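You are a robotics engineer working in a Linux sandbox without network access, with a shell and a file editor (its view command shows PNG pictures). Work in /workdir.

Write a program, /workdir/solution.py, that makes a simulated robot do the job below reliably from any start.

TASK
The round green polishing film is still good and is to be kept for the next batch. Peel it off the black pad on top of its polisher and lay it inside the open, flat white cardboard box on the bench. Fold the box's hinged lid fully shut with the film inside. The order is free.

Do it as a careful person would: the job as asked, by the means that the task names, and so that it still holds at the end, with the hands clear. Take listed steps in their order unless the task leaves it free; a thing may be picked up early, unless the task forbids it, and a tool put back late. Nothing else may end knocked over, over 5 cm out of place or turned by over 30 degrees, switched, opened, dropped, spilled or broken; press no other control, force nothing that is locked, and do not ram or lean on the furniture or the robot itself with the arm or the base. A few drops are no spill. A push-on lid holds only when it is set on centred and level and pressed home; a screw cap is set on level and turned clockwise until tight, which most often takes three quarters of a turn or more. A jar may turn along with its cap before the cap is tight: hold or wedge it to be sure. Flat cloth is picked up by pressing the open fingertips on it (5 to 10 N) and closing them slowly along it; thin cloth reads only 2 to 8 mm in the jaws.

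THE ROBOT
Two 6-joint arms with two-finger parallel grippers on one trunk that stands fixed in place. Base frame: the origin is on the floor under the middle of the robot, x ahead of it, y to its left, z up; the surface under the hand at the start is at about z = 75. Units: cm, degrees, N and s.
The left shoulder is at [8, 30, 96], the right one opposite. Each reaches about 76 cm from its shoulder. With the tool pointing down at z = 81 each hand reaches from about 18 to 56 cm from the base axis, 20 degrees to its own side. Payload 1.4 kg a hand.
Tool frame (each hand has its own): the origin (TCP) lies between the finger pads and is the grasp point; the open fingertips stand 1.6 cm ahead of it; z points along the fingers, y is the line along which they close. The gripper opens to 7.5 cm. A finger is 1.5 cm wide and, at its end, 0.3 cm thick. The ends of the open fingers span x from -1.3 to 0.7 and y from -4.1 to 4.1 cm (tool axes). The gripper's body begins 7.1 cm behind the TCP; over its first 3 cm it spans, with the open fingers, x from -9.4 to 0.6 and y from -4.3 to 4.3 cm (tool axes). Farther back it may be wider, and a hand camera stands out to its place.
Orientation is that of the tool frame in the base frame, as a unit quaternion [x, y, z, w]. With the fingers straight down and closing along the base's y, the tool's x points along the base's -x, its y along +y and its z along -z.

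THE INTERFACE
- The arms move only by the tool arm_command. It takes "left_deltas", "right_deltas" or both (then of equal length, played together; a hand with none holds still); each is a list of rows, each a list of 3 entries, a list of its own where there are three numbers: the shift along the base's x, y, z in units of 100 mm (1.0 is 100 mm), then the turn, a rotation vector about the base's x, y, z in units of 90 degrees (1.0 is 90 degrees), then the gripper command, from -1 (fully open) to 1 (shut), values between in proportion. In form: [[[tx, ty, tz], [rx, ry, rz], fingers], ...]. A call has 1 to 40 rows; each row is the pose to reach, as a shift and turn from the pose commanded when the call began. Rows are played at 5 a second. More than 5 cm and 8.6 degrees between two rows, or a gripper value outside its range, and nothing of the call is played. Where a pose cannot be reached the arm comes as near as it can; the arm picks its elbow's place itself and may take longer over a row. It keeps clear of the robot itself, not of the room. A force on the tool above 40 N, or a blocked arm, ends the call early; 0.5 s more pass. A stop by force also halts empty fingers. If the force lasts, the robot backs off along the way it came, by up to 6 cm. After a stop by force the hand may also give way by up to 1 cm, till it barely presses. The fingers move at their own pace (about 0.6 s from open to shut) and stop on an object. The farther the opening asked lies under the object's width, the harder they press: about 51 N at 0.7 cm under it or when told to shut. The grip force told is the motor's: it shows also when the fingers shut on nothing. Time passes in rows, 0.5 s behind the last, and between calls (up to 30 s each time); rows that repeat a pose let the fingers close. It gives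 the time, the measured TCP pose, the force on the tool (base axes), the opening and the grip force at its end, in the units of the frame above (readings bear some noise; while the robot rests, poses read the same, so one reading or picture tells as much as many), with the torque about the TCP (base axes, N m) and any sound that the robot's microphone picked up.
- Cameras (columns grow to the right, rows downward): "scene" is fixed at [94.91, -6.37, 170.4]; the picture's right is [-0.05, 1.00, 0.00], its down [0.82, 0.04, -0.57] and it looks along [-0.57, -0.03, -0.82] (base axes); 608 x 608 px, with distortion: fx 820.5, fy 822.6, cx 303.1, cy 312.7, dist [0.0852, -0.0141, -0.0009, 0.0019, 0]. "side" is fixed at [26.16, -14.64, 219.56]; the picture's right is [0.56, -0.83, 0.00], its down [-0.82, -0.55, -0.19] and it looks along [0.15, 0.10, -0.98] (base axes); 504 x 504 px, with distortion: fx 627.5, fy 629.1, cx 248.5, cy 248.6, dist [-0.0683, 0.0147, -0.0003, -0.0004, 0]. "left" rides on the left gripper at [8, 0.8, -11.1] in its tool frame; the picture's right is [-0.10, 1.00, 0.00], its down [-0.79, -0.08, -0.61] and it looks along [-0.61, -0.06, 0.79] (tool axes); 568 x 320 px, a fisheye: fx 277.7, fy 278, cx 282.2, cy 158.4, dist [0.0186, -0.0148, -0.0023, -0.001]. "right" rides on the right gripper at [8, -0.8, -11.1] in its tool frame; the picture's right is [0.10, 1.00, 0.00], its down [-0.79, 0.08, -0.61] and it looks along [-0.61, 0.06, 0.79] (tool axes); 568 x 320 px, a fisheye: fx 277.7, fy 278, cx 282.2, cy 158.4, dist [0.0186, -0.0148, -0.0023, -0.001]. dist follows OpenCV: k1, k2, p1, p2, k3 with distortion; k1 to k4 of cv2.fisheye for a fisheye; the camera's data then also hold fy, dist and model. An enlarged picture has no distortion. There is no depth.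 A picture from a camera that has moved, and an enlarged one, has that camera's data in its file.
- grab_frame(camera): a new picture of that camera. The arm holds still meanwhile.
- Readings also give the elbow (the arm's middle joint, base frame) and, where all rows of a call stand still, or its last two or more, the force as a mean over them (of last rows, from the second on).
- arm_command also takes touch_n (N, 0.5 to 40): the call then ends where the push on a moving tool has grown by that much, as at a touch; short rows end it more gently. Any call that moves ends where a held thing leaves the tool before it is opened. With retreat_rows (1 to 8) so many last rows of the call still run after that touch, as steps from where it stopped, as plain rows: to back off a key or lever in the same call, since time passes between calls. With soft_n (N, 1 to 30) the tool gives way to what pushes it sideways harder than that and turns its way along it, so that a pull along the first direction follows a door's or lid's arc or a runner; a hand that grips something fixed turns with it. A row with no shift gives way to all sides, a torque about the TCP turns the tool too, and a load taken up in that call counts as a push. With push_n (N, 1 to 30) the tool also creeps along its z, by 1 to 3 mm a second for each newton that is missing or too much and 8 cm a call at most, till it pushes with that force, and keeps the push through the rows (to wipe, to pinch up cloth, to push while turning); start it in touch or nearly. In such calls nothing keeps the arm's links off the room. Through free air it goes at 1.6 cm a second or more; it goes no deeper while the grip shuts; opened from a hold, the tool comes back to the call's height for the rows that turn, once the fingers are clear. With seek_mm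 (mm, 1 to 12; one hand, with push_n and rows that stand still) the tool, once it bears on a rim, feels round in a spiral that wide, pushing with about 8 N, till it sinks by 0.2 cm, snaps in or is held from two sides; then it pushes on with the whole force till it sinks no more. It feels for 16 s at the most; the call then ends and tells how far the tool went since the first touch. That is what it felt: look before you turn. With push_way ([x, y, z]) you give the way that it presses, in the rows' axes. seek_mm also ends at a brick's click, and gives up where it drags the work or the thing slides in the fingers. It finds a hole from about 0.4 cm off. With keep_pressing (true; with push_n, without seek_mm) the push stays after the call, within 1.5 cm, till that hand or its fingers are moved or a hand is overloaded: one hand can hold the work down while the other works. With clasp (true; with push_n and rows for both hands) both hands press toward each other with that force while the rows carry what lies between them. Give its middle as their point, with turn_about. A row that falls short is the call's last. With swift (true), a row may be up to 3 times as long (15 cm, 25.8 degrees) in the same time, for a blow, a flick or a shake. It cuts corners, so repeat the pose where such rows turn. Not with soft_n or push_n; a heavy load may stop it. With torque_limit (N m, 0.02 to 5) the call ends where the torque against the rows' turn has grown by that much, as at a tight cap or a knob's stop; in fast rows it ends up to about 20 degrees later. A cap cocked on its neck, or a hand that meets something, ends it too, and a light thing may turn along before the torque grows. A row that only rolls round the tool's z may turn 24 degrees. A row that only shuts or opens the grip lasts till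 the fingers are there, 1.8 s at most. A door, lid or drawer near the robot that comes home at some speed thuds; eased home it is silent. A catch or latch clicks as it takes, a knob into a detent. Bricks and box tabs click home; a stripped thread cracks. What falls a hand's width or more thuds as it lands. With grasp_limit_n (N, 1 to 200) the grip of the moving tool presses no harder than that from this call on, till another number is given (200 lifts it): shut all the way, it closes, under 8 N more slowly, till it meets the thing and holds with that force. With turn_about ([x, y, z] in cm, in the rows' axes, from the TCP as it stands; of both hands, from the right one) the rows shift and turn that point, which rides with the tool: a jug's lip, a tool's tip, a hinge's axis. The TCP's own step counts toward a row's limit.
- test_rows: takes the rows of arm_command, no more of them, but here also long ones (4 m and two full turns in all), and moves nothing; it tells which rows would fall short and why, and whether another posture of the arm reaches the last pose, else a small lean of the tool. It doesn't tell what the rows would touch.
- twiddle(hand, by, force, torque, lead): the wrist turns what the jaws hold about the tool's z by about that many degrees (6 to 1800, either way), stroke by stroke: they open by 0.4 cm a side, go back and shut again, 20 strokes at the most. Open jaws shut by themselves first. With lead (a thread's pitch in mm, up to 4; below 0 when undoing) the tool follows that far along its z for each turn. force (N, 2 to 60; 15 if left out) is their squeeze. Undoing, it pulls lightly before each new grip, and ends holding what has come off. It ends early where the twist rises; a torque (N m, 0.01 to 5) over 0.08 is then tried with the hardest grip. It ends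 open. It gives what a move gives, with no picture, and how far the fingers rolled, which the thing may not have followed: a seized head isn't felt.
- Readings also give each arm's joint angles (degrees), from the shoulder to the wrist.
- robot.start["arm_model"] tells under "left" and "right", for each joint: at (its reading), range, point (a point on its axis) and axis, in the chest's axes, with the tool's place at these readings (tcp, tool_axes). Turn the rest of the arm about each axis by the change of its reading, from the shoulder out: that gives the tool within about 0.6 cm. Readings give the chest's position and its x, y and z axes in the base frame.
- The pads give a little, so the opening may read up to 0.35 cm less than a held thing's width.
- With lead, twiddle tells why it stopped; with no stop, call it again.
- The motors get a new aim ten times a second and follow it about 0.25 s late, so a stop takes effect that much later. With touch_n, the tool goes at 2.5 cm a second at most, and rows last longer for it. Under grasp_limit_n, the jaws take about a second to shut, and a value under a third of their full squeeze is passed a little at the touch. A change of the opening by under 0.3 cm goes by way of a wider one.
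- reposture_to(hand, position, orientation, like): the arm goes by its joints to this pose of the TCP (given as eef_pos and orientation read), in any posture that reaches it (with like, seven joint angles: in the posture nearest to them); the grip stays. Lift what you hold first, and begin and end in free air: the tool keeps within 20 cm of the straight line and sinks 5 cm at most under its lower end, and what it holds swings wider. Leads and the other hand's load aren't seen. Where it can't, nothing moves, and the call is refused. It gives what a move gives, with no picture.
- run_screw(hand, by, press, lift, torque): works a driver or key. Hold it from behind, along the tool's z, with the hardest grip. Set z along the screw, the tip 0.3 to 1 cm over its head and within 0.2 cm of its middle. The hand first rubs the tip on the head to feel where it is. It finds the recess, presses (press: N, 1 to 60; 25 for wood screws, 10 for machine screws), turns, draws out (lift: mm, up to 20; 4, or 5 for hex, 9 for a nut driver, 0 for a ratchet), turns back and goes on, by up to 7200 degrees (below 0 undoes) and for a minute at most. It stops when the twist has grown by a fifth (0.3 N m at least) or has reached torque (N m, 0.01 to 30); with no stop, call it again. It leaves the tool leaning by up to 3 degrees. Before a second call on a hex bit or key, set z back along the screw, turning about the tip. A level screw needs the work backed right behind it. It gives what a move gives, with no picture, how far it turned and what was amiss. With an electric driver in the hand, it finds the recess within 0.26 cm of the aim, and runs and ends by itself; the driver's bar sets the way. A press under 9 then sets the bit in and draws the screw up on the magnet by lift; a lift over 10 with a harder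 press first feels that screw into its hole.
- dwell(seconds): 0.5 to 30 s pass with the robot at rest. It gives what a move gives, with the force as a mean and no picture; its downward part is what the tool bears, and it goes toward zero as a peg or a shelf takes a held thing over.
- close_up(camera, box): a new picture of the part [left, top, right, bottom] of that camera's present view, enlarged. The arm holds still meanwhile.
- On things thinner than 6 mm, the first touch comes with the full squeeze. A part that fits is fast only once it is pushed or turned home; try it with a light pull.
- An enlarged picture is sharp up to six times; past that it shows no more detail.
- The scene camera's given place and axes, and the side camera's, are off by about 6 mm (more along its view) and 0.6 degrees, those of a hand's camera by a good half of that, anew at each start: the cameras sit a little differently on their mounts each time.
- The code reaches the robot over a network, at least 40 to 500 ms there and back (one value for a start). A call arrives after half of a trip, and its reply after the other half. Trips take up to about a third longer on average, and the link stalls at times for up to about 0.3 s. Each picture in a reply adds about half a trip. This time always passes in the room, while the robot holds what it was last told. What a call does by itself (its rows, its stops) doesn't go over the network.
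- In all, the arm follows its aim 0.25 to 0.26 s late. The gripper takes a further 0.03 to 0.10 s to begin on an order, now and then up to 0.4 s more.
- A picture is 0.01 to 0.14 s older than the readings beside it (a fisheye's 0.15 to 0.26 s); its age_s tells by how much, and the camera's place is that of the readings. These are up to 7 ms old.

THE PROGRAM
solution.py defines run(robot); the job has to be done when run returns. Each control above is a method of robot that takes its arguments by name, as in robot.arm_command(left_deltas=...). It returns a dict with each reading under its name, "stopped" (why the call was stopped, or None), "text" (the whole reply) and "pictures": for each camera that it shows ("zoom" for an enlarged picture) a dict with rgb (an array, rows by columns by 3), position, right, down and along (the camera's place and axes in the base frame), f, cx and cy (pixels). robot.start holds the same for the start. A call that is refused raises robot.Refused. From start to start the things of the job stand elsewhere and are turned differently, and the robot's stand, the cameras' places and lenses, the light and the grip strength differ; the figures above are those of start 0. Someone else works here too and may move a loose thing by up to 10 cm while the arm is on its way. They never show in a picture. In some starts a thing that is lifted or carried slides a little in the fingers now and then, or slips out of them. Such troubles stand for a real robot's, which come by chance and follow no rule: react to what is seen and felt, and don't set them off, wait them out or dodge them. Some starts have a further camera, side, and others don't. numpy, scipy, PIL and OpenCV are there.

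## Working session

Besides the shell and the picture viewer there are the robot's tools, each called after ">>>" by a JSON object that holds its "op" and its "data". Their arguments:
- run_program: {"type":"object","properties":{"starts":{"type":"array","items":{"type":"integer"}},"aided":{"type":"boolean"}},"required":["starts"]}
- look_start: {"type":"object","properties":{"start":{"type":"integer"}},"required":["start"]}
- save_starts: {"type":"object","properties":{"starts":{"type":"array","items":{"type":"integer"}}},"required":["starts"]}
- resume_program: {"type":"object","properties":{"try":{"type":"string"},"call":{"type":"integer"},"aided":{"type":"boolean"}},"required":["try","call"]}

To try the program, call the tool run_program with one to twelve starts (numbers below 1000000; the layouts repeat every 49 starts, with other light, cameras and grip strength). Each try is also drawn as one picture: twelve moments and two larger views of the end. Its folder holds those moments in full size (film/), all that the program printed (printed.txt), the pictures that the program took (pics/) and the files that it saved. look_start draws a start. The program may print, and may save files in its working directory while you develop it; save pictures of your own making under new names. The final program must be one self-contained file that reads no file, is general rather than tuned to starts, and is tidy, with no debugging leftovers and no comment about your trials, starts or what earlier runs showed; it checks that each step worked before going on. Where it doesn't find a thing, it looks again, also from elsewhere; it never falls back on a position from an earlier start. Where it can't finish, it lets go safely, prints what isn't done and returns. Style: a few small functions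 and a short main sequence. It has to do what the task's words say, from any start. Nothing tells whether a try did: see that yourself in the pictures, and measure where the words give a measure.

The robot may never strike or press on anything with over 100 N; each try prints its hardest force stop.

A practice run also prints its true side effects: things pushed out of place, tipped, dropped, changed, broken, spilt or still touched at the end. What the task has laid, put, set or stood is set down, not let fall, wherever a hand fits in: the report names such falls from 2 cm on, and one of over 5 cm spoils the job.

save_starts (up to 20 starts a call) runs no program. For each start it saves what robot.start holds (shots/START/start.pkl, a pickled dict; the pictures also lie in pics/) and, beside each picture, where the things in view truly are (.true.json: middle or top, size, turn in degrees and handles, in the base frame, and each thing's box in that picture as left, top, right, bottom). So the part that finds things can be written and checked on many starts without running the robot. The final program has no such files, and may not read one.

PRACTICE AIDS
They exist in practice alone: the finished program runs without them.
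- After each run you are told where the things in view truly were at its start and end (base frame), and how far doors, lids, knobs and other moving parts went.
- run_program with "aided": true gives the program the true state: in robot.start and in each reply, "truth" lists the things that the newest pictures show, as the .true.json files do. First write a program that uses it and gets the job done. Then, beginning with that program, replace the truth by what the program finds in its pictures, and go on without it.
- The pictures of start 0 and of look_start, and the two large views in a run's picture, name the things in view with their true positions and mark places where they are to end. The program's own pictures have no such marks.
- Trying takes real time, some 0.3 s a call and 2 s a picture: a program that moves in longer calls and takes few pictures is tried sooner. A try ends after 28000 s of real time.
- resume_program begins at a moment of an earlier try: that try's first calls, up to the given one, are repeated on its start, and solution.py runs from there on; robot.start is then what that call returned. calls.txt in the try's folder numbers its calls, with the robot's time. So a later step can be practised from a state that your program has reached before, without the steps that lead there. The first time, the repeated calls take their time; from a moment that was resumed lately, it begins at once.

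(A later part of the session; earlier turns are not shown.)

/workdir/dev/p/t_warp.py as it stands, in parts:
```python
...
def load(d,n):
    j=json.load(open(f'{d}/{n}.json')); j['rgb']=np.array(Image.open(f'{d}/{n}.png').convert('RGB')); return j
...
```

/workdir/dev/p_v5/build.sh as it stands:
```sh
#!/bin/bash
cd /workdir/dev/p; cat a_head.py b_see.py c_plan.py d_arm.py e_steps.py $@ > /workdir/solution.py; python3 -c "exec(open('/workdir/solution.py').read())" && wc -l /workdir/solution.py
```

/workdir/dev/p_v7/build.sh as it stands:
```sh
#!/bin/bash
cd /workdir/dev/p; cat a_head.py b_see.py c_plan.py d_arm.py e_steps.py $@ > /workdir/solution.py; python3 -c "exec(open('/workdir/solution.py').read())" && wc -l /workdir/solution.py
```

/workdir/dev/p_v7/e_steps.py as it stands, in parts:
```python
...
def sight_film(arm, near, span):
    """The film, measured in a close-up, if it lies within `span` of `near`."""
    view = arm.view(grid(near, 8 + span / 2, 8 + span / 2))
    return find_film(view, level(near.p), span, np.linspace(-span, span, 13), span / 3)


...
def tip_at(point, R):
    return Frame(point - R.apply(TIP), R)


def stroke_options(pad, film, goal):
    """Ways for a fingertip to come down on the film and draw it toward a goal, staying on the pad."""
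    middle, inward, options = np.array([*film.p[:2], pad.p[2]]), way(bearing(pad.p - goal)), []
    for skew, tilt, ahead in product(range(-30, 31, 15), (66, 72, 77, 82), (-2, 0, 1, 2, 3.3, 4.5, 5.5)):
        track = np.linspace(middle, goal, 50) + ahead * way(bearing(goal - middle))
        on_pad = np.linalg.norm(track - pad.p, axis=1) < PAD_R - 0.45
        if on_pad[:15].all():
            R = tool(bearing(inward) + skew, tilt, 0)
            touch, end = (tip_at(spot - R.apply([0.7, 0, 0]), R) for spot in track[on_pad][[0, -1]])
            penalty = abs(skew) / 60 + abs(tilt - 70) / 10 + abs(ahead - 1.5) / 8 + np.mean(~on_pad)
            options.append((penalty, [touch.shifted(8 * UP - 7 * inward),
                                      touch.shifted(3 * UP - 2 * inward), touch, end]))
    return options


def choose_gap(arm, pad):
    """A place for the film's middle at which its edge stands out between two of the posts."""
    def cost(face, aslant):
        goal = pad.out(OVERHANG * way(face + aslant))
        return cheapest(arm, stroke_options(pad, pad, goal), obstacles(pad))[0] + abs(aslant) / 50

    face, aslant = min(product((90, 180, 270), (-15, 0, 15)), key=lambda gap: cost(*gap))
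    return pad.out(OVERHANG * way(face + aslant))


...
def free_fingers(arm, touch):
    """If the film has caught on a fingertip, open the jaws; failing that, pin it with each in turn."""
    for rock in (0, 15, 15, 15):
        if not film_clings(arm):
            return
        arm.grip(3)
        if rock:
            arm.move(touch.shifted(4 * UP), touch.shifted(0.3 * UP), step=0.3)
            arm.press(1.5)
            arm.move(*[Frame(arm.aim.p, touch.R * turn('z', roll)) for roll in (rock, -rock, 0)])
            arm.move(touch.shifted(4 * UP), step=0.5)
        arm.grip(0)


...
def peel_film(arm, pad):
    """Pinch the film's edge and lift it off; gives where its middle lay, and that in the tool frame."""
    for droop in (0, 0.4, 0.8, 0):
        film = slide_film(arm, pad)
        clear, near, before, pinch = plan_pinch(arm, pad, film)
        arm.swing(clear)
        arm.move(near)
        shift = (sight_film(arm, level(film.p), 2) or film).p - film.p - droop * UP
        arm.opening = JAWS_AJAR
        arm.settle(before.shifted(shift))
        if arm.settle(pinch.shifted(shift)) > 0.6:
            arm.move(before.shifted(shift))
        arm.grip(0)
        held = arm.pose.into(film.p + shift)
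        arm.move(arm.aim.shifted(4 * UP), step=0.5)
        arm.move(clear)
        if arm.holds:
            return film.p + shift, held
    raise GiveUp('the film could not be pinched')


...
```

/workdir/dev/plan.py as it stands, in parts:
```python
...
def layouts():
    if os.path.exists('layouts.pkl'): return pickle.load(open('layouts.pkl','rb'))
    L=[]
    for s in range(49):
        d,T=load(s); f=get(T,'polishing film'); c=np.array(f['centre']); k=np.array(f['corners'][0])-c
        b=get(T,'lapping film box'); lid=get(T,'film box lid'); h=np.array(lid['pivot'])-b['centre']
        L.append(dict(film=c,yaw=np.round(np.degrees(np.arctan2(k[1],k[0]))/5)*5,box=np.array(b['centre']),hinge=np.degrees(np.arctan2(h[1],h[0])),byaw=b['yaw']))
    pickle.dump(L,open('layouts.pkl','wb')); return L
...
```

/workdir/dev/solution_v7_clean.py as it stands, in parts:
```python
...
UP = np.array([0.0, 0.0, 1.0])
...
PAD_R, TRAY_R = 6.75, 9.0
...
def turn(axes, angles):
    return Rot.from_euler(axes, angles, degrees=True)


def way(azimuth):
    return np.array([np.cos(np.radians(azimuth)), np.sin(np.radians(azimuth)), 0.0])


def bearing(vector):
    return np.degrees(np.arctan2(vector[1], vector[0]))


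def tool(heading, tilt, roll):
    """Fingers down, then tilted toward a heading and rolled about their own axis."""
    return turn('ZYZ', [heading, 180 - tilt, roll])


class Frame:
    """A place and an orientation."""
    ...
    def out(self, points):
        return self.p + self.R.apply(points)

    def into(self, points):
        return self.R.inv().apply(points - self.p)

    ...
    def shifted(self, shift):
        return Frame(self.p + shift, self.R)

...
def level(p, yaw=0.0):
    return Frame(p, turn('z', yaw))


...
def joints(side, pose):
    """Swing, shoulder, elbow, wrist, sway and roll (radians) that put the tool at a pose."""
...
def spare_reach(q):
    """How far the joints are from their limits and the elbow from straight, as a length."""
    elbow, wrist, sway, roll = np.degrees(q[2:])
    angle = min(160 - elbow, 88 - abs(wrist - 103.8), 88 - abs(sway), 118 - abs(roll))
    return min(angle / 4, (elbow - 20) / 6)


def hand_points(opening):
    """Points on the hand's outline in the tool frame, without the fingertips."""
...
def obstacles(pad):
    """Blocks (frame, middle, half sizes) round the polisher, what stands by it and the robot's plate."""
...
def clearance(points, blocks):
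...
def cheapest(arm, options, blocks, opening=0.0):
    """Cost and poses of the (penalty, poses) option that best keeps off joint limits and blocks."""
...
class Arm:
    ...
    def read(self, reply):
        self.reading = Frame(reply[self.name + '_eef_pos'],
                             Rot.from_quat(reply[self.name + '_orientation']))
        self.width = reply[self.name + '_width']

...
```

>>> {"op": "run_program", "data": {"starts": [4907,4917,4923,4935,4978], "aided": true}}

```text
start 4907: the program ran to its end; ended at 398 s after 218 calls; force stops 0; side effects: film green is still touched; picture: runs/070_start4907/film.png
truly, at the start (base frame, cm): polishing film middle [61.8, 3.1, 101.9]; lapping film box middle [31.4, 4.7, 75.7], turned -179.0 degrees; film box lid middle [31.7, -6.4, 82.3], turned to 125.0 degrees (shut 0.0, open 125.0); waste water tub middle [41.0, -28.5, 80.0], turned -90.0 degrees; bottle cap middle [46.3, 21.7, 90.2], turned -70.0 degrees; water bottle middle [46.3, 21.7, 82.8], turned -70.0 degrees; masking tape roll middle [49.4, 32.3, 76.0], turned -60.0 degrees; start key middle [45.4, 46.2, 87.0], slid to -0.0 (shut 0.0, open 0.1); mains switch middle [43.4, 43.4, 78.5], turned to 12.0 degrees (shut -12.0, open 12.0); clear key middle [45.4, 48.4, 87.0], slid to -0.0 (shut 0.0, open 0.1); bottle cap middle [56.0, -40.5, 90.2], turned -70.0 degrees; water bottle middle [56.0, -40.5, 82.8], turned -70.0 degrees; jog key middle [45.4, 50.6, 87.0], slid to -0.0 (shut 0.0, open 0.1); front right clamp lever middle [49.7, 42.4, 104.3], turned to 112.0 degrees (shut 0.0, open 115.0); mode key middle [46.1, 8.7, 87.0], slid to -0.0 (shut 0.0, open 0.1); down key middle [45.4, 52.9, 87.0], slid to -0.0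 (shut 0.0, open 0.1)
truly, at the end (base frame, cm): polishing film middle [61.1, 3.0, 109.7]; lapping film box middle [31.4, 4.7, 75.7], turned -179.0 degrees; film box lid middle [31.7, -6.4, 82.3], turned to 125.0 degrees (shut 0.0, open 125.0); rubber polishing pad middle [61.9, 3.0, 101.6], turned -90.0 degrees; platen middle [61.8, 3.1, 100.8], turned to 0.1 degrees (shut 0.0, open 360.0); front right clamp lever middle [51.9, -7.9, 104.3], turned to 0.0 degrees (shut 0.0, open 115.0); front left clamp lever middle [51.4, 13.6, 104.3], turned to 0.0 degrees (shut 0.0, open 115.0); back right clamp lever middle [70.1, -8.1, 104.3], turned to 0.0 degrees (shut 0.0, open 115.0); back left clamp lever middle [70.8, 13.4, 104.3], turned to 0.0 degrees (shut 0.0, open 115.0); second fibre polisher middle [58.6, 2.8, 91.2], turned -91.0 degrees; jog key middle [46.0, 2.0, 87.0], slid to -0.0 (shut 0.0, open 0.1); down key middle [46.0, 4.2, 87.0], slid to -0.0 (shut 0.0, open 0.1); clear key middle [45.9, -0.3, 87.0], slid to -0.0 (shut 0.0, open 0.1); up key middle [46.0, 6.5, 87.0], slid to -0.0 (shut 0.0, open 0.1); start key middle [45.9, -2.5, 87.0], slid to -0.0 (shut 0.0, open 0.1); mode key middle [46.1, 8.7, 87.0], slid to -0.0 (shut 0.0, open 0.1)
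truly, parts that move: film box lid turns from 0 (shut) to 125 (open) degrees: 125 at the start, 125 to 125 on the way, 125 at the end; start key slides from 0 (shut) to 1 (open) mm: -0 at the start, -0 to -0 on the way, -0 at the end; mains switch turns from -12 (shut) to 12 (open) degrees: 12 at the start, 12 to 12 on the way, 12 at the end; clear key slides from 0 (shut) to 1 (open) mm: -0 at the start, -0 to -0 on the way, -0 at the end; jog key slides from 0 (shut) to 1 (open) mm: -0 at the start, -0 to -0 on the way, -0 at the end; front right clamp lever turns from 0 (shut) to 115 (open) degrees: 112 at the start, 0 to 112 on the way, 0 at the end; mode key slides from 0 (shut) to 1 (open) mm: -0 at the start, -0 to -0 on the way, -0 at the end; down key slides from 0 (shut) to 1 (open) mm: -0 at the start, -0 to -0 on the way, -0 at the end
Not done: the film is not in the box and the lid is not shut (stuck).

start 4917: the program ran to its end; ended at 620 s after 350 calls; force stops 0; side effects: film green is still touched; picture: runs/070_start4917/film.png
truly, at the start (base frame, cm): polishing film middle [66.8, -6.9, 101.9]; lapping film box middle [38.4, -14.7, 75.7], turned 178.0 degrees; film box lid middle [38.1, -25.3, 82.6], turned to 120.9 degrees (shut 0.0, open 125.0); waste water tub middle [46.0, -38.5, 80.0], turned -90.0 degrees; short-tailed cable coil middle [32.4, 42.3, 76.1], turned -90.0 degrees; mains switch middle [48.9, -15.2, 78.5], turned to 12.0 degrees (shut -12.0, open 12.0); mains switch middle [48.4, 33.4, 78.5], turned to 12.0 degrees (shut -12.0, open 12.0); start key middle [50.4, 36.2, 87.0], slid to -0.0 (shut 0.0, open 0.1); start key middle [50.9, -12.5, 87.0], slid to -0.0 (shut 0.0, open 0.1); clear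 key middle [50.4, 38.4, 87.0], slid to -0.0 (shut 0.0, open 0.1); jog key middle [50.4, 40.6, 87.0], slid to -0.0 (shut 0.0, open 0.1); clear key middle [50.9, -10.3, 87.0], slid to -0.0 (shut 0.0, open 0.1); down key middle [50.4, 42.9, 87.0], slid to -0.0 (shut 0.0, open 0.1); jog key middle [51.0, -8.0, 87.0], slid to -0.0 (shut 0.0, open 0.1); up key middle [50.4, 45.1, 87.0], slid to -0.0 (shut 0.0, open 0.1); front right clamp lever middle [56.9, -17.9, 104.3], turned to 0.0 degrees (shut 0.0, open 115.0)
truly, at the end (base frame, cm): polishing film middle [64.3, -8.2, 109.1]; lapping film box middle [38.4, -14.7, 75.7], turned 178.0 degrees; film box lid middle [38.1, -25.3, 82.6], turned to 120.9 degrees (shut 0.0, open 125.0); rubber polishing pad middle [66.8, -6.9, 101.6], turned -90.0 degrees; platen middle [66.8, -6.9, 100.8], turned to 0.0 degrees (shut 0.0, open 360.0); platen crank middle [66.1, -7.2, 100.0], turned to -0.0 degrees (shut 0.0, open 360.0); front right clamp lever middle [56.9, -17.9, 104.3], turned to 0.0 degrees (shut 0.0, open 115.0); front left clamp lever middle [56.4, 3.6, 104.3], turned to 0.0 degrees (shut 0.0, open 115.0); back right clamp lever middle [75.1, -18.1, 104.3], turned to 0.0 degrees (shut 0.0, open 115.0); back left clamp lever middle [75.8, 3.4, 104.3], turned to 0.0 degrees (shut 0.0, open 115.0); second fibre polisher middle [63.6, -7.2, 91.2], turned -91.0 degrees; jog key middle [51.0, -8.0, 87.0], slid to -0.0 (shut 0.0, open 0.1); clear key middle [50.9, -10.3, 87.0], slid to -0.0 (shut 0.0, open 0.1); down key middle [51.0, -5.8, 87.0], slid to -0.0 (shut 0.0, open 0.1); start key middle [50.9, -12.5, 87.0], slid to -0.0 (shut 0.0, open 0.1); up key middle [51.0, -3.5, 87.0], slid to -0.0 (shut 0.0, open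 0.1)
truly, parts that move: film box lid turns from 0 (shut) to 125 (open) degrees: 120.9 at the start, 120.9 to 120.9 on the way, 120.9 at the end; mains switch turns from -12 (shut) to 12 (open) degrees: 12 at the start, 12 to 12 on the way, 12 at the end; mains switch turns from -12 (shut) to 12 (open) degrees: 12 at the start, 12 to 12 on the way, 12 at the end; start key slides from 0 (shut) to 1 (open) mm: -0 at the start, -0 to -0 on the way, -0 at the end; clear key slides from 0 (shut) to 1 (open) mm: -0 at the start, -0 to -0 on the way, -0 at the end; jog key slides from 0 (shut) to 1 (open) mm: -0 at the start, -0 to -0 on the way, -0 at the end; down key slides from 0 (shut) to 1 (open) mm: -0 at the start, -0 to -0 on the way, -0 at the end; up key slides from 0 (shut) to 1 (open) mm: -0 at the start, -0 to -0 on the way, -0 at the end
Not done: the film is not in the box and the lid is not shut (stuck).

start 4923: the program ran to its end; ended at 974 s after 566 calls; force stops 0; side effects: film green is still touched; picture: runs/070_start4923/film.png
truly, at the start (base frame, cm): polishing film middle [66.8, 3.1, 101.9]; lapping film box middle [38.9, -3.7, 75.7], turned -165.0 degrees; film box lid middle [41.8, -14.4, 82.3], turned to 125.0 degrees (shut 0.0, open 125.0); waste water tub middle [46.0, -28.5, 80.0], turned -90.0 degrees; bottle cap middle [51.3, 21.7, 90.2], turned -70.0 degrees; water bottle middle [51.3, 21.7, 82.8], turned -70.0 degrees; mains switch middle [48.4, 43.4, 78.5], turned to 12.0 degrees (shut -12.0, open 12.0); masking tape roll middle [54.4, 32.3, 76.0], turned -60.0 degrees; start key middle [50.4, 46.2, 87.0], slid to -0.0 (shut 0.0, open 0.1); clear key middle [50.4, 48.4, 87.0], slid to -0.0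 (shut 0.0, open 0.1); jog key middle [50.4, 50.6, 87.0], slid to -0.0 (shut 0.0, open 0.1); bottle cap middle [61.0, -40.5, 90.2], turned -70.0 degrees; mode key middle [51.1, 8.7, 87.0], slid to -0.0 (shut 0.0, open 0.1); water bottle middle [61.0, -40.5, 82.8], turned -70.0 degrees; front right clamp lever middle [54.7, 42.4, 104.3], turned to 112.0 degrees (shut 0.0, open 115.0); down key middle [50.4, 52.9, 87.0], slid to -0.0 (shut 0.0, open 0.1)
truly, at the end (base frame, cm): polishing film middle [65.9, 4.5, 109.5]; lapping film box middle [38.9, -3.7, 75.7], turned -165.0 degrees; film box lid middle [41.8, -14.4, 82.3], turned to 125.0 degrees (shut 0.0, open 125.0); platen middle [66.8, 3.0, 100.8], turned to 0.3 degrees (shut 0.0, open 360.0); rubber polishing pad middle [69.4, 2.9, 101.6], turned -89.0 degrees; front left clamp lever middle [56.4, 13.6, 104.3], turned to 0.0 degrees (shut 0.0, open 115.0); front right clamp lever middle [56.9, -7.9, 104.3], turned to 0.0 degrees (shut 0.0, open 115.0); back left clamp lever middle [75.8, 13.4, 104.3], turned to 0.0 degrees (shut 0.0, open 115.0); back right clamp lever middle [75.1, -8.1, 104.3], turned to 0.0 degrees (shut 0.0, open 115.0); second fibre polisher middle [63.6, 2.8, 91.2], turned -91.0 degrees; down key middle [51.0, 4.2, 87.0], slid to -0.0 (shut 0.0, open 0.1); jog key middle [51.0, 2.0, 87.0], slid to -0.0 (shut 0.0, open 0.1); up key middle [51.0, 6.5, 87.0], slid to -0.0 (shut 0.0, open 0.1); clear key middle [50.9, -0.3, 87.0], slid to -0.0 (shut 0.0, open 0.1); mode key middle [51.1, 8.7, 87.0], slid to -0.0 (shut 0.0, open 0.1); start key middle [50.9, -2.5, 87.0], slid to -0.0 (shut 0.0, open 0.1)
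truly, parts that move: film box lid turns from 0 (shut) to 125 (open) degrees: 125 at the start, 125 to 125 on the way, 125 at the end; mains switch turns from -12 (shut) to 12 (open) degrees: 12 at the start, 12 to 12 on the way, 12 at the end; start key slides from 0 (shut) to 1 (open) mm: -0 at the start, -0 to -0 on the way, -0 at the end; clear key slides from 0 (shut) to 1 (open) mm: -0 at the start, -0 to -0 on the way, -0 at the end; jog key slides from 0 (shut) to 1 (open) mm: -0 at the start, -0 to -0 on the way, -0 at the end; mode key slides from 0 (shut) to 1 (open) mm: -0 at the start, -0 to -0 on the way, -0 at the end; front right clamp lever turns from 0 (shut) to 115 (open) degrees: 112 at the start, 0 to 112 on the way, 0 at the end; down key slides from 0 (shut) to 1 (open) mm: -0 at the start, -0 to -0 on the way, -0 at the end
Not done: the film is not in the box and the lid is not shut (stuck).

start 4935: the program ran to its end; ended at 1137 s after 612 calls; force stops 0; side effects: none; picture: runs/070_start4935/film.png
truly, at the start (base frame, cm): polishing film middle [66.8, -11.9, 101.9]; lapping film box middle [37.6, -2.9, 75.7], turned -12.0 degrees; film box lid middle [39.9, 7.9, 82.3], turned to 125.0 degrees (shut 0.0, open 125.0); short-tailed cable coil middle [32.4, 37.3, 76.1], turned -90.0 degrees; mains switch middle [48.9, -20.2, 78.5], turned to 12.0 degrees (shut -12.0, open 12.0); start key middle [50.9, -17.5, 87.0], slid to -0.0 (shut 0.0, open 0.1); waste water tub middle [46.0, -43.5, 80.0], turned -90.0 degrees; clear key middle [50.9, -15.3, 87.0], slid to -0.0 (shut 0.0, open 0.1); start key middle [50.4, 31.2, 87.0], slid to -0.0 (shut 0.0, open 0.1); clear key middle [50.4, 33.4, 87.0], slid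 to -0.0 (shut 0.0, open 0.1); jog key middle [51.0, -13.0, 87.0], slid to -0.0 (shut 0.0, open 0.1); jog key middle [50.4, 35.6, 87.0], slid to -0.0 (shut 0.0, open 0.1); mains switch middle [48.4, 28.4, 78.5], turned to 12.0 degrees (shut -12.0, open 12.0); down key middle [50.4, 37.9, 87.0], slid to -0.0 (shut 0.0, open 0.1); up key middle [50.4, 40.1, 87.0], slid to -0.0 (shut 0.0, open 0.1); down key middle [51.0, -10.8, 87.0], slid to -0.0 (shut 0.0, open 0.1)
truly, at the end (base frame, cm): polishing film middle [66.7, -11.6, 101.9]; lapping film box middle [37.6, -2.9, 75.7], turned -12.0 degrees; film box lid middle [39.9, 7.9, 82.3], turned to 125.0 degrees (shut 0.0, open 125.0); rubber polishing pad middle [67.0, -11.8, 101.6], turned -91.0 degrees; platen middle [66.8, -11.9, 100.8], turned to 0.1 degrees (shut 0.0, open 360.0); platen crank middle [66.1, -12.2, 100.0], turned to -0.1 degrees (shut 0.0, open 360.0); front left clamp lever middle [56.4, -1.4, 104.3], turned to -0.0 degrees (shut 0.0, open 115.0); front right clamp lever middle [56.9, -22.9, 104.3], turned to 0.0 degrees (shut 0.0, open 115.0); back left clamp lever middle [75.8, -1.6, 104.3], turned to 0.0 degrees (shut 0.0, open 115.0); back right clamp lever middle [75.1, -23.1, 104.3], turned to 0.0 degrees (shut 0.0, open 115.0); second fibre polisher middle [63.6, -12.2, 91.2], turned -91.0 degrees; down key middle [51.0, -10.8, 87.0], slid to -0.0 (shut 0.0, open 0.1); jog key middle [51.0, -13.0, 87.0], slid to -0.0 (shut 0.0, open 0.1); up key middle [51.0, -8.5, 87.0], slid to -0.0 (shut 0.0, open 0.1); clear key middle [50.9, -15.3, 87.0], slid to -0.0 (shut 0.0, open 0.1); mode key middle [51.1, -6.3, 87.0], slid to -0.0 (shut 0.0, open 0.1)
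truly, parts that move: film box lid turns from 0 (shut) to 125 (open) degrees: 125 at the start, 125 to 125 on the way, 125 at the end; mains switch turns from -12 (shut) to 12 (open) degrees: 12 at the start, 12 to 12 on the way, 12 at the end; start key slides from 0 (shut) to 1 (open) mm: -0 at the start, -0 to -0 on the way, -0 at the end; clear key slides from 0 (shut) to 1 (open) mm: -0 at the start, -0 to -0 on the way, -0 at the end; jog key slides from 0 (shut) to 1 (open) mm: -0 at the start, -0 to -0 on the way, -0 at the end; mains switch turns from -12 (shut) to 12 (open) degrees: 12 at the start, 12 to 12 on the way, 12 at the end; down key slides from 0 (shut) to 1 (open) mm: -0 at the start, -0 to -0 on the way, -0 at the end; up key slides from 0 (shut) to 1 (open) mm: -0 at the start, -0 to -0 on the way, -0 at the end
Not done: the film is not in the box and the lid is not shut (end of experiment).

start 4978: the program ran to its end; ended at 1091 s after 608 calls; force stops 0; side effects: none; picture: runs/070_start4978/film.png
truly, at the start (base frame, cm): polishing film middle [66.8, -1.9, 101.9]; lapping film box middle [35.3, -0.8, 75.7], turned -180.0 degrees; film box lid middle [35.4, -11.9, 82.3], turned to 125.0 degrees (shut 0.0, open 125.0); waste water tub middle [46.0, -33.5, 80.0], turned -90.0 degrees; bottle cap middle [51.3, 16.7, 90.2], turned -70.0 degrees; jog key middle [50.4, 45.6, 87.0], slid to -0.0 (shut 0.0, open 0.1); water bottle middle [51.3, 16.7, 82.8], turned -70.0 degrees; masking tape roll middle [54.4, 27.3, 76.0], turned -60.0 degrees; down key middle [50.4, 47.9, 87.0], slid to -0.0 (shut 0.0, open 0.1); short-tailed cable coil middle [32.4, 47.3, 76.1], turned -90.0 degrees; up key middle [50.4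, 50.1, 87.0], slid to -0.0 (shut 0.0, open 0.1); front right clamp lever middle [54.7, 37.4, 104.3], turned to 112.0 degrees (shut 0.0, open 115.0); mains switch middle [48.9, -10.2, 78.5], turned to 12.0 degrees (shut -12.0, open 12.0); mode key middle [50.4, 52.4, 87.0], slid to -0.0 (shut 0.0, open 0.1); start key middle [50.9, -7.5, 87.0], slid to -0.0 (shut 0.0, open 0.1); bottle cap middle [61.0, -45.5, 90.2], turned -70.0 degrees
truly, at the end (base frame, cm): polishing film middle [66.6, -1.5, 101.9]; lapping film box middle [35.3, -0.8, 75.7], turned -180.0 degrees; film box lid middle [35.4, -11.9, 82.3], turned to 125.0 degrees (shut 0.0, open 125.0); rubber polishing pad middle [67.0, -1.8, 101.6], turned -91.0 degrees; platen middle [66.8, -1.9, 100.8], turned to -0.0 degrees (shut 0.0, open 360.0); platen crank middle [66.1, -2.2, 100.0], turned to 0.0 degrees (shut 0.0, open 360.0); front right clamp lever middle [56.9, -12.9, 104.3], turned to 0.0 degrees (shut 0.0, open 115.0); front left clamp lever middle [56.4, 8.6, 104.3], turned to 0.0 degrees (shut 0.0, open 115.0); back right clamp lever middle [75.1, -13.1, 104.3], turned to 0.0 degrees (shut 0.0, open 115.0); back left clamp lever middle [75.8, 8.4, 104.3], turned to 0.0 degrees (shut 0.0, open 115.0); second fibre polisher middle [63.6, -2.2, 91.2], turned -91.0 degrees; jog key middle [51.0, -3.0, 87.0], slid to -0.0 (shut 0.0, open 0.1); down key middle [51.0, -0.8, 87.0], slid to -0.0 (shut 0.0, open 0.1); clear key middle [50.9, -5.3, 87.0], slid to -0.0 (shut 0.0, open 0.1); up key middle [51.0, 1.5, 87.0], slid to -0.0 (shut 0.0, open 0.1); start key middle [50.9, -7.5, 87.0], slid to -0.0 (shut 0.0, open 0.1)
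truly, parts that move: film box lid turns from 0 (shut) to 125 (open) degrees: 125 at the start, 125 to 125 on the way, 125 at the end; jog key slides from 0 (shut) to 1 (open) mm: -0 at the start, -0 to -0 on the way, -0 at the end; down key slides from 0 (shut) to 1 (open) mm: -0 at the start, -0 to -0 on the way, -0 at the end; up key slides from 0 (shut) to 1 (open) mm: -0 at the start, -0 to -0 on the way, -0 at the end; front right clamp lever turns from 0 (shut) to 115 (open) degrees: 112 at the start, 0 to 112 on the way, 0 at the end; mains switch turns from -12 (shut) to 12 (open) degrees: 12 at the start, 12 to 12 on the way, 12 at the end; mode key slides from 0 (shut) to 1 (open) mm: -0 at the start, -0 to -0 on the way, -0 at the end; start key slides from 0 (shut) to 1 (open) mm: -0 at the start, -0 to -0 on the way, -0 at the end
Not done: the film is not in the box and the lid is not shut (end of experiment).
```

```bash
cd /workdir; cp dev/solution_v7_clean.py solution.py; for d in runs/070_*; do echo "$d $(grep -c '^EXP' $d/log.txt) $(grep -c CLING $d/log.txt)"; done; grep -h "CLING\|^REM\|!!" runs/070_*/log.txt | cut -c1-130; for r in 069 070; do for t in out in; do grep -h "^EXP $t" runs/${r}_*/log.txt | awk -v r=$r -v t=$t '{a+=$12;b+=$14} END{print r,t,NR,b/a}'; done; done
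```

```text
runs/070_start4907 26 1
runs/070_start4917 49 1
runs/070_start4923 78 1
runs/070_start4935 90 1
runs/070_start4978 90 0
EXP in 70 0 1.4 0 lag 1.41 r 1.6 tip 2.7 moved 2.5 [ 61.4   2.7 104. ] 104.6 CLING
REM open [ 61.4   2.8 104.2] 106.7 still
EXP out 70 0 1.4 0 lag 1.29 r 1.0 tip 2.8 moved 2.8 [ 63.9  -7.3 103.9] 104.3 CLING
REM open [ 64.4  -7.9 104. ] 107.0 still
EXP in 70 0 1.4 0 lag 1.30 r 2.6 tip 3.0 moved 2.7 [ 66.3   2.9 105.3] 106.8 CLING
REM open [ 66.1   4.4 104.6] 109.7 still
EXP out 70 0 1.4 0 lag 1.34 r 2.0 tip 3.3 moved 3.6 [ 63.  -12.1 104.5] 106.4 CLING
REM open [ 64.  -13.5 101.9] 101.9 FREE
069 out 224 0.960937
069 in 224 1.01281
070 out 167 0.94376
070 in 166 1.0259
```

```bash
cd /workdir/dev/p
python3 - <<'E'
s=open('e_steps.py').read()
old=s[s.index('def stroke_options'):s.index('def choose_gap')]
new='''def stroke_options(pad, film, goal):
    """Ways for a fingertip to come down on the film and draw it toward a goal, staying on the pad.

    The hand is rolled, so that one finger's outer corner touches and the film cannot catch on both.
    """
    middle, inward, options = np.array([*film.p[:2], pad.p[2]]), way(bearing(pad.p - goal)), []
    for skew, tilt, roll, ahead in product(range(-30, 31, 10), (66, 72, 77, 82), (26, -26),
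                                           (-2, 0, 1, 2, 3.3, 4.5, 5.5)):
        track = np.linspace(middle, goal, 50) + ahead * way(bearing(goal - middle))
        on_pad = np.linalg.norm(track - pad.p, axis=1) < PAD_R - 0.45
        if on_pad[:15].all():
            R = tool(bearing(inward) + skew, tilt, roll)
            touch, end = (tip_at(spot - R.apply([0.7, 0, 0]), R) for spot in track[on_pad][[0, -1]])
            penalty = abs(skew) / 60 + abs(tilt - 70) / 10 + abs(ahead - 1.5) / 8 + np.mean(~on_pad)
            options.append((penalty, [touch.shifted(8 * UP - 7 * inward),
                                      touch.shifted(3 * UP - 2 * inward), touch, end]))
    return options


'''
open('e_steps.py','w').write(s.replace(old,new))
E
cat > t_roll2.py <<'E'
import sys,pickle,time
d=sys.argv[1]
for f in ('a_head','b_see','c_plan','d_arm','e_steps'): exec(open(d+'/'+f+'.py').read())
L=pickle.load(open('../layouts.pkl','rb'))
class A: pass
seen=set(); rows=[]
for k,l in (L.items() if isinstance(L,dict) else enumerate(L)):
    key=(*np.round(l['film'][:2]),round(l['yaw']/5))
    if key in seen: continue
    seen.add(key)
    pad=level(l['film'],l['yaw']); a=A(); a.side=1 if pad.p[1]>0 else -1; a.offsets=np.zeros(6)
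    t=time.time(); goal=choose_gap(a,pad); t=time.time()-t; film=pad; s=''
    for n in range(6):
        if np.linalg.norm((goal-film.p)[:2])<1.5: break
        c,r=cheapest(a,stroke_options(pad,film,goal),obstacles(pad))
        if r is None: s+=' NONE'; break
        e=r[2].R.as_euler('ZYZ',degrees=True); mv=r[3].p-r[2].p
        s+=' | sk%3.0f t%.0f r%3.0f len%.1f re%.1f cl%.1f'%((e[0]-bearing(pad.p-goal)+180)%360-180,180-e[1],e[2],np.linalg.norm(mv),min(spare_reach(joints(a.side,p)) for p in r),clearance(np.vstack([p.out(hand_points(0)) for p in r]),obstacles(pad)))
        film=film.shifted(.83*mv)
    print('%2d %5.1f %5.1f %3.0f gap %3.0f %.1fs'%(k,*pad.p[:2],l['yaw'],bearing(pad.into(goal))%360,t),s)
E
python3 t_roll2.py ../p_v7; echo; python3 t_roll2.py .
```

```text
 0  71.8  -6.9   0 gap 180 1.3s  | sk  0 t72 r -0 len4.2 re3.6 cl2.9
 1  66.8   8.1   0 gap 180 1.5s  | sk  0 t66 r  0 len4.2 re5.7 cl3.4
 5  71.8   3.1   0 gap 180 1.5s  | sk  0 t72 r -0 len3.0 re2.9 cl3.4 | sk  0 t72 r -0 len1.8 re3.9 cl3.4
 7  61.8   3.1   0 gap 180 1.9s  | sk  0 t66 r  0 len4.2 re6.6 cl3.4
 9  66.8 -11.9   0 gap 180 1.5s  | sk  0 t66 r  0 len4.2 re6.8 cl3.4
10  62.8  31.7  45 gap 180 1.3s  | sk  0 t66 r  0 len4.2 re4.3 cl3.4
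15  71.8  -1.9   0 gap 180 1.4s  | sk  0 t72 r  0 len1.7 re3.3 cl3.4 | sk  0 t77 r  0 len2.9 re4.2 cl3.4
16  76.9  24.6  45 gap  90 1.9s  | sk 15 t77 r  0 len3.0 re3.4 cl2.3 | sk 15 t77 r  0 len1.8 re4.1 cl2.5
17  66.8  -6.9   0 gap 180 1.6s  | sk  0 t66 r  0 len4.2 re5.3 cl3.4
19  74.1 -27.4 -45 gap 270 2.2s  | sk  0 t82 r  0 len3.0 re3.2 cl3.0 | sk-15 t72 r  0 len1.8 re3.7 cl2.4
21  66.8  -1.9   0 gap 180 1.5s  | sk  0 t72 r  0 len4.2 re5.2 cl2.9
22  60.0 -48.6 -45 gap 180 1.9s  | sk  0 t66 r  0 len4.2 re8.8 cl3.4
23  66.8   3.1   0 gap 180 1.5s  | sk  0 t66 r  0 len4.2 re3.6 cl3.4
24  76.9  17.6  45 gap  90 1.7s  | sk 15 t72 r -0 len1.7 re2.8 cl2.6 | sk 15 t72 r -0 len1.5 re3.0 cl2.6 | sk 15 t72 r -0 len1.6 re3.0 cl2.6
32  71.8  13.1   0 gap 180 1.4s  | sk  0 t66 r  0 len4.2 re3.6 cl3.4
44  71.8 -16.9   0 gap 180 1.2s  | sk  0 t66 r  0 len4.2 re4.6 cl3.4
46  76.9  31.7  45 gap  90 1.9s  | sk 15 t82 r  0 len3.0 re3.5 cl2.2 | sk 15 t82 r  0 len1.8 re3.9 cl2.5
48  61.8  -6.9   0 gap 180 1.8s  | sk  0 t66 r  0 len4.2 re7.9 cl3.4

 0  71.8  -6.9   0 gap 180 4.1s  | sk  0 t72 r 26 len4.2 re4.8 cl2.2
 1  66.8   8.1   0 gap 180 4.3s  | sk  0 t66 r 26 len4.7 re4.5 cl2.4
 5  71.8   3.1   0 gap 180 4.1s  | sk 10 t72 r-26 len3.0 re2.9 cl2.7 | sk 10 t72 r-26 len2.2 re3.0 cl2.7
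 7  61.8   3.1   0 gap 180 5.6s  | sk  0 t66 r 26 len4.7 re5.5 cl2.4
 9  66.8 -11.9   0 gap 180 5.4s  | sk  0 t66 r 26 len4.7 re7.0 cl2.4
10  62.8  31.7  45 gap  90 4.6s  | sk  0 t72 r 26 len4.7 re6.4 cl2.5
15  71.8  -1.9   0 gap 180 2.6s  | sk  0 t72 r 26 len4.2 re2.7 cl2.2
16  76.9  24.6  45 gap  90 3.0s  | sk 10 t82 r-26 len3.0 re2.6 cl2.5 | sk  0 t77 r 26 len1.8 re2.2 cl2.4
17  66.8  -6.9   0 gap 180 3.1s  | sk  0 t66 r 26 len4.7 re5.7 cl2.4
19  74.1 -27.4 -45 gap 270 4.7s  | sk  0 t77 r-26 len4.2 re2.9 cl2.0
21  66.8  -1.9   0 gap 180 4.9s  | sk  0 t66 r 26 len4.7 re3.7 cl2.4
22  60.0 -48.6 -45 gap 180 6.8s  | sk  0 t66 r 26 len4.7 re9.4 cl2.4
23  66.8   3.1   0 gap 180 5.5s  | sk  0 t72 r 26 len4.2 re5.0 cl2.2
24  76.9  17.6  45 gap  90 4.3s  | sk 20 t72 r-26 len1.7 re2.9 cl2.5 | sk 20 t72 r-26 len1.5 re3.1 cl2.5 | sk 20 t72 r-26 len1.6 re3.1 cl2.5
32  71.8  13.1   0 gap 180 4.7s  | sk  0 t72 r 26 len4.2 re5.3 cl2.2
44  71.8 -16.9   0 gap 180 2.9s  | sk  0 t66 r 26 len4.7 re4.6 cl2.4
46  76.9  31.7  45 gap 180 3.4s  | sk-10 t82 r 26 len1.7 re2.3 cl2.5 | sk-10 t82 r 26 len1.5 re2.4 cl2.6 | sk-10 t82 r 26 len1.6 re2.4 cl2.6
48  61.8  -6.9   0 gap 180 5.5s  | sk  0 t66 r 26 len4.7 re8.4 cl2.4
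```

```bash
cd /workdir/dev/p && python3 - <<'E'
s=open('e_steps.py').read()
def rep(a,b):
    global s
    assert s.count(a)==1,a
    s=s.replace(a,b)
rep('def stroke_options(pad, film, goal):','def stroke_options(pad, film, goal, rolls=(26, -26)):')
rep("The hand is rolled, so that one finger's outer corner touches and the film cannot catch on both.","The hand is rolled, so that only the outer corner of one finger touches.")
rep("(66, 72, 77, 82), (26, -26),\n","(66, 72, 77, 82), rolls,\n")
rep("stroke_options(pad, pad, goal), obstacles(pad))[0]","stroke_options(pad, pad, goal, [0]), obstacles(pad))[0]")
rep('''    for rock in (0, 15, 15, 15):
''','''    touch = Frame(touch.p, turn('ZYZ', touch.R.as_euler('ZYZ', degrees=True) * [1, 1, 0]))
    for rock in (0, 15, 15, 15):
''')
rep('''    for droop in (0, 0.4, 0.8, 0):
''','''    for deeper, lower in ((0, 0), (0.6, 0.4), (1.2, 0.8), (0.6, -0.5)):    # a bent film misleads the eye
''')
rep('''        shift = (sight_film(arm, level(film.p), 2) or film).p - film.p - droop * UP
''','''        shift = (sight_film(arm, level(film.p), 2) or film).p - film.p
        shift += deeper * way(bearing(pinch.p - before.p)) - lower * UP
''')
open('e_steps.py','w').write(s)
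E
python3 t_roll2.py .; cat res.sh z_res.py x_free.py; head -c 600 /workdir/runs/058_start2013/calls.txt | tail -c 200; grep -c . /workdir/runs/058_start2013/calls.txt
```

```text
 0  71.8  -6.9   0 gap 180 1.4s  | sk  0 t72 r 26 len4.2 re4.8 cl2.2
 1  66.8   8.1   0 gap 180 2.3s  | sk  0 t66 r 26 len4.7 re4.5 cl2.4
 5  71.8   3.1   0 gap 180 2.1s  | sk 10 t72 r-26 len3.0 re2.9 cl2.7 | sk 10 t72 r-26 len2.2 re3.0 cl2.7
 7  61.8   3.1   0 gap 180 2.6s  | sk  0 t66 r 26 len4.7 re5.5 cl2.4
 9  66.8 -11.9   0 gap 180 1.4s  | sk  0 t66 r 26 len4.7 re7.0 cl2.4
10  62.8  31.7  45 gap 180 1.9s  | sk  0 t66 r 26 len4.7 re2.6 cl2.4
15  71.8  -1.9   0 gap 180 1.1s  | sk  0 t72 r 26 len4.2 re2.7 cl2.2
16  76.9  24.6  45 gap  90 1.4s  | sk 10 t82 r-26 len3.0 re2.6 cl2.5 | sk  0 t77 r 26 len1.8 re2.2 cl2.4
17  66.8  -6.9   0 gap 180 1.8s  | sk  0 t66 r 26 len4.7 re5.7 cl2.4
19  74.1 -27.4 -45 gap 270 2.7s  | sk  0 t77 r-26 len4.2 re2.9 cl2.0
21  66.8  -1.9   0 gap 180 2.2s  | sk  0 t66 r 26 len4.7 re3.7 cl2.4
22  60.0 -48.6 -45 gap 180 3.0s  | sk  0 t66 r 26 len4.7 re9.4 cl2.4
23  66.8   3.1   0 gap 180 2.3s  | sk  0 t72 r 26 len4.2 re5.0 cl2.2
24  76.9  17.6  45 gap  90 2.3s  | sk 20 t72 r-26 len1.7 re2.9 cl2.5 | sk 20 t72 r-26 len1.5 re3.1 cl2.5 | sk 20 t72 r-26 len1.6 re3.1 cl2.5
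32  71.8  13.1   0 gap 180 1.9s  | sk  0 t72 r 26 len4.2 re5.3 cl2.2
44  71.8 -16.9   0 gap 180 1.7s  | sk  0 t66 r 26 len4.7 re4.6 cl2.4
46  76.9  31.7  45 gap  90 2.6s  | sk 20 t82 r-26 len1.7 re3.9 cl2.2 | sk 20 t77 r-26 len1.5 re1.9 cl2.4 | sk 20 t77 r-26 len1.6 re1.9 cl2.4
48  61.8  -6.9   0 gap 180 2.1s  | sk  0 t66 r 26 len4.7 re8.4 cl2.4
#!/bin/bash
# res.sh RUN NAME experiment.py [index] : builds a solution that resumes at that step
cd /workdir/dev/p; python3 - "$@" <<'P'
import sys,json
S=[json.loads(l) for l in open('/workdir/runs/%s/states.txt'%sys.argv[1])]
d=[s for s in S if s['name']==sys.argv[2]][int(sys.argv[4]) if len(sys.argv)>4 else 0]
pad=[s for s in S if s['name'] in ('slide_film','peel_film')][0]['args'][0]
open('z_res.py','w').write('STATE=%r\nPAD=%r\n'%(d,pad)+open(sys.argv[3]).read()+'\ndef _run(robot):\n    arm,args=undump(robot,STATE); NCALL[0]=STATE["call"]; experiment(arm,unfl(PAD),*args)\n')
print('resume at call',d['call'])
P
./build.sh z_dbg.py z_opt.py z_res.py
STATE={'call': 21, 'name': 'slide_film', 'side': -1, 'opening': 0, 'offsets': [-0.008267703384733361, 0.010259008345699178, 0.002435478004146872, -0.015794805696810132, -0.026023018168408782, 0.07781804877411289], 'mount': [[-0.14123152847715528, 0.11579484030893683, -0.3313584760229241], [-0.0050123096063585115, 0.0033742600699487035, -0.0005112514550855152, 0.9999816147026604]], 'sent': [[56.33430094040494, -9.015736548225222, 113.50793553595261], [-0.6686371008116405, 0.5424723150039544, -0.3401510016732769, 0.37808135491335865]], 'sightings': [[[0.5848299157289809, 1.4536666549152506, 1.4228808356765805, 2.5064107504628725, 0.07950178020236698, -1.4711134719406358], [[0.18190457802754167, 20.693409516373606, 21.15129280727541], [0.3813605785996349, -0.8573297620172944, 0.29780937470213364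, 0.17566833689952627]], [0.0, 0.0, 75.0], [1000000000.0, 1000000000.0, 0.4931833877155606, 2.724174363888286]], [[0.5847940291662546, 1.235417290550309, 1.0632511424086286, 2.290512916016772, 0.36889303922771144, -1.413528867068039], [[-4.091751963076344, 2.2875361494379547, 20.694408467824964], [0.6517221715868827, -0.5573277719252392, 0.3165573284199175, 0.40550637914411547]], [72.01908154671469, -1.7772036129048887, 101.9], [0.9, 0.9, 0.9, 0.4]]], 'args': [[[72.2356251297942, -1.6480831335895436, 102.2244090396307], [0.0, 0.0, -0.012335605376961982, 0.9999239135254161]]]}
PAD=[[72.2356251297942, -1.6480831335895436, 102.2244090396307], [0.0, 0.0, -0.012335605376961982, 0.9999239135254161]]
SHOTS=[]
def shots(arm,tag):
    log('SHOT',tag,tru())
    arm.robot.close_up(camera=arm.name,box=[184,40,384,240])
    for cam,v in CAMS.items():
        X=arm.pose.out(TIP); u,w=v.pixels(X); Q=8*v.focal[0]/np.linalg.norm(X-v.eye); n=v.grey.shape[0]
        arm.robot.close_up(camera=cam,box=[int(max(0,u-Q)),int(max(0,w-Q)),int(min(n,u+Q)),int(min(n,w+Q))])
    log('SHOT',tag,tru())
CAMS={}
def experiment(arm,pad,_):
    PADS.append(pad)
    arm.sent=Frame(arm.reading.p-[0.77,-0.03,1.33],Rot.from_rotvec([1.5,-2.3,-0.2],degrees=True).inv()*arm.reading.R)
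    for cam in ('scene','side'): CAMS[cam]=View(arm.robot.grab_frame(camera=cam)['pictures'][cam])
    shots(arm,'pressed')
    arm.move(arm.aim.shifted([0.7,0,4]),step=.5); shots(arm,'lifted')
    arm.grip(1.0); shots(arm,'opened')
    arm.grip(3.0); shots(arm,'wide')

def _run(robot):
    arm,args=undump(robot,STATE); NCALL[0]=STATE["call"]; experiment(arm,unfl(PAD),*args)
SHOTS=[]
def _run(robot):
    side=1 if robot.start['left_eef_pos'][0]>50 else -1
    arm=Arm(robot,side); other=Arm(robot,-side); arm.opening=other.opening=0
    if side>0:
        arm.offsets=np.radians([-.4,-.9,-.9,1.3,.4,3.2]); pad=level([66.76,7.74,102.08],-1); lag=[.04,-.12,-.49]
        arm.mount=unfl([[-0.0638, 0.1881, -0.1262], [0.000428, 0.001523, -0.003162, 0.99999]])
    else:
        arm.offsets=np.radians([.2,-.6,-.9,-1,.2,-1.4]); pad=level([72.86,-7.14,101.93],-1); lag=[-.08,.05,.49]
        arm.mount=unfl([[0.2898, -0.36, 0.0955], [-0.001388, 0.006088, 0.000617, 0.99998]])
    PADS.append(pad); arm.sent=arm.reading.shifted(-np.array(lag)); up=arm.aim
    arm.move(up.shifted(UP))
    free_fingers(arm,up.shifted(-3*UP)); arm.move(up.shifted([-7,0,5]))
    spot,held=peel_film(arm,pad); box=lay_film(arm,pad,held); box=centre_film(arm,pad,held,box); shut_lid(arm,other,pad,box); print('done')
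6.0 s close_up
21 46.6 s grab_frame
22 47.3 s grab_frame
23 51.8 s arm_command
24 54.2 s arm_command
25 56.1 s arm_command
26 57.8 s arm_command
27 59.2 s arm_command
28 60.5 s arm_command
29 61.5 s a73
```

```bash
cd /workdir/dev/p && ./build.sh z_dbg.py z_opt.py
```

```text
1036 /workdir/solution.py
```

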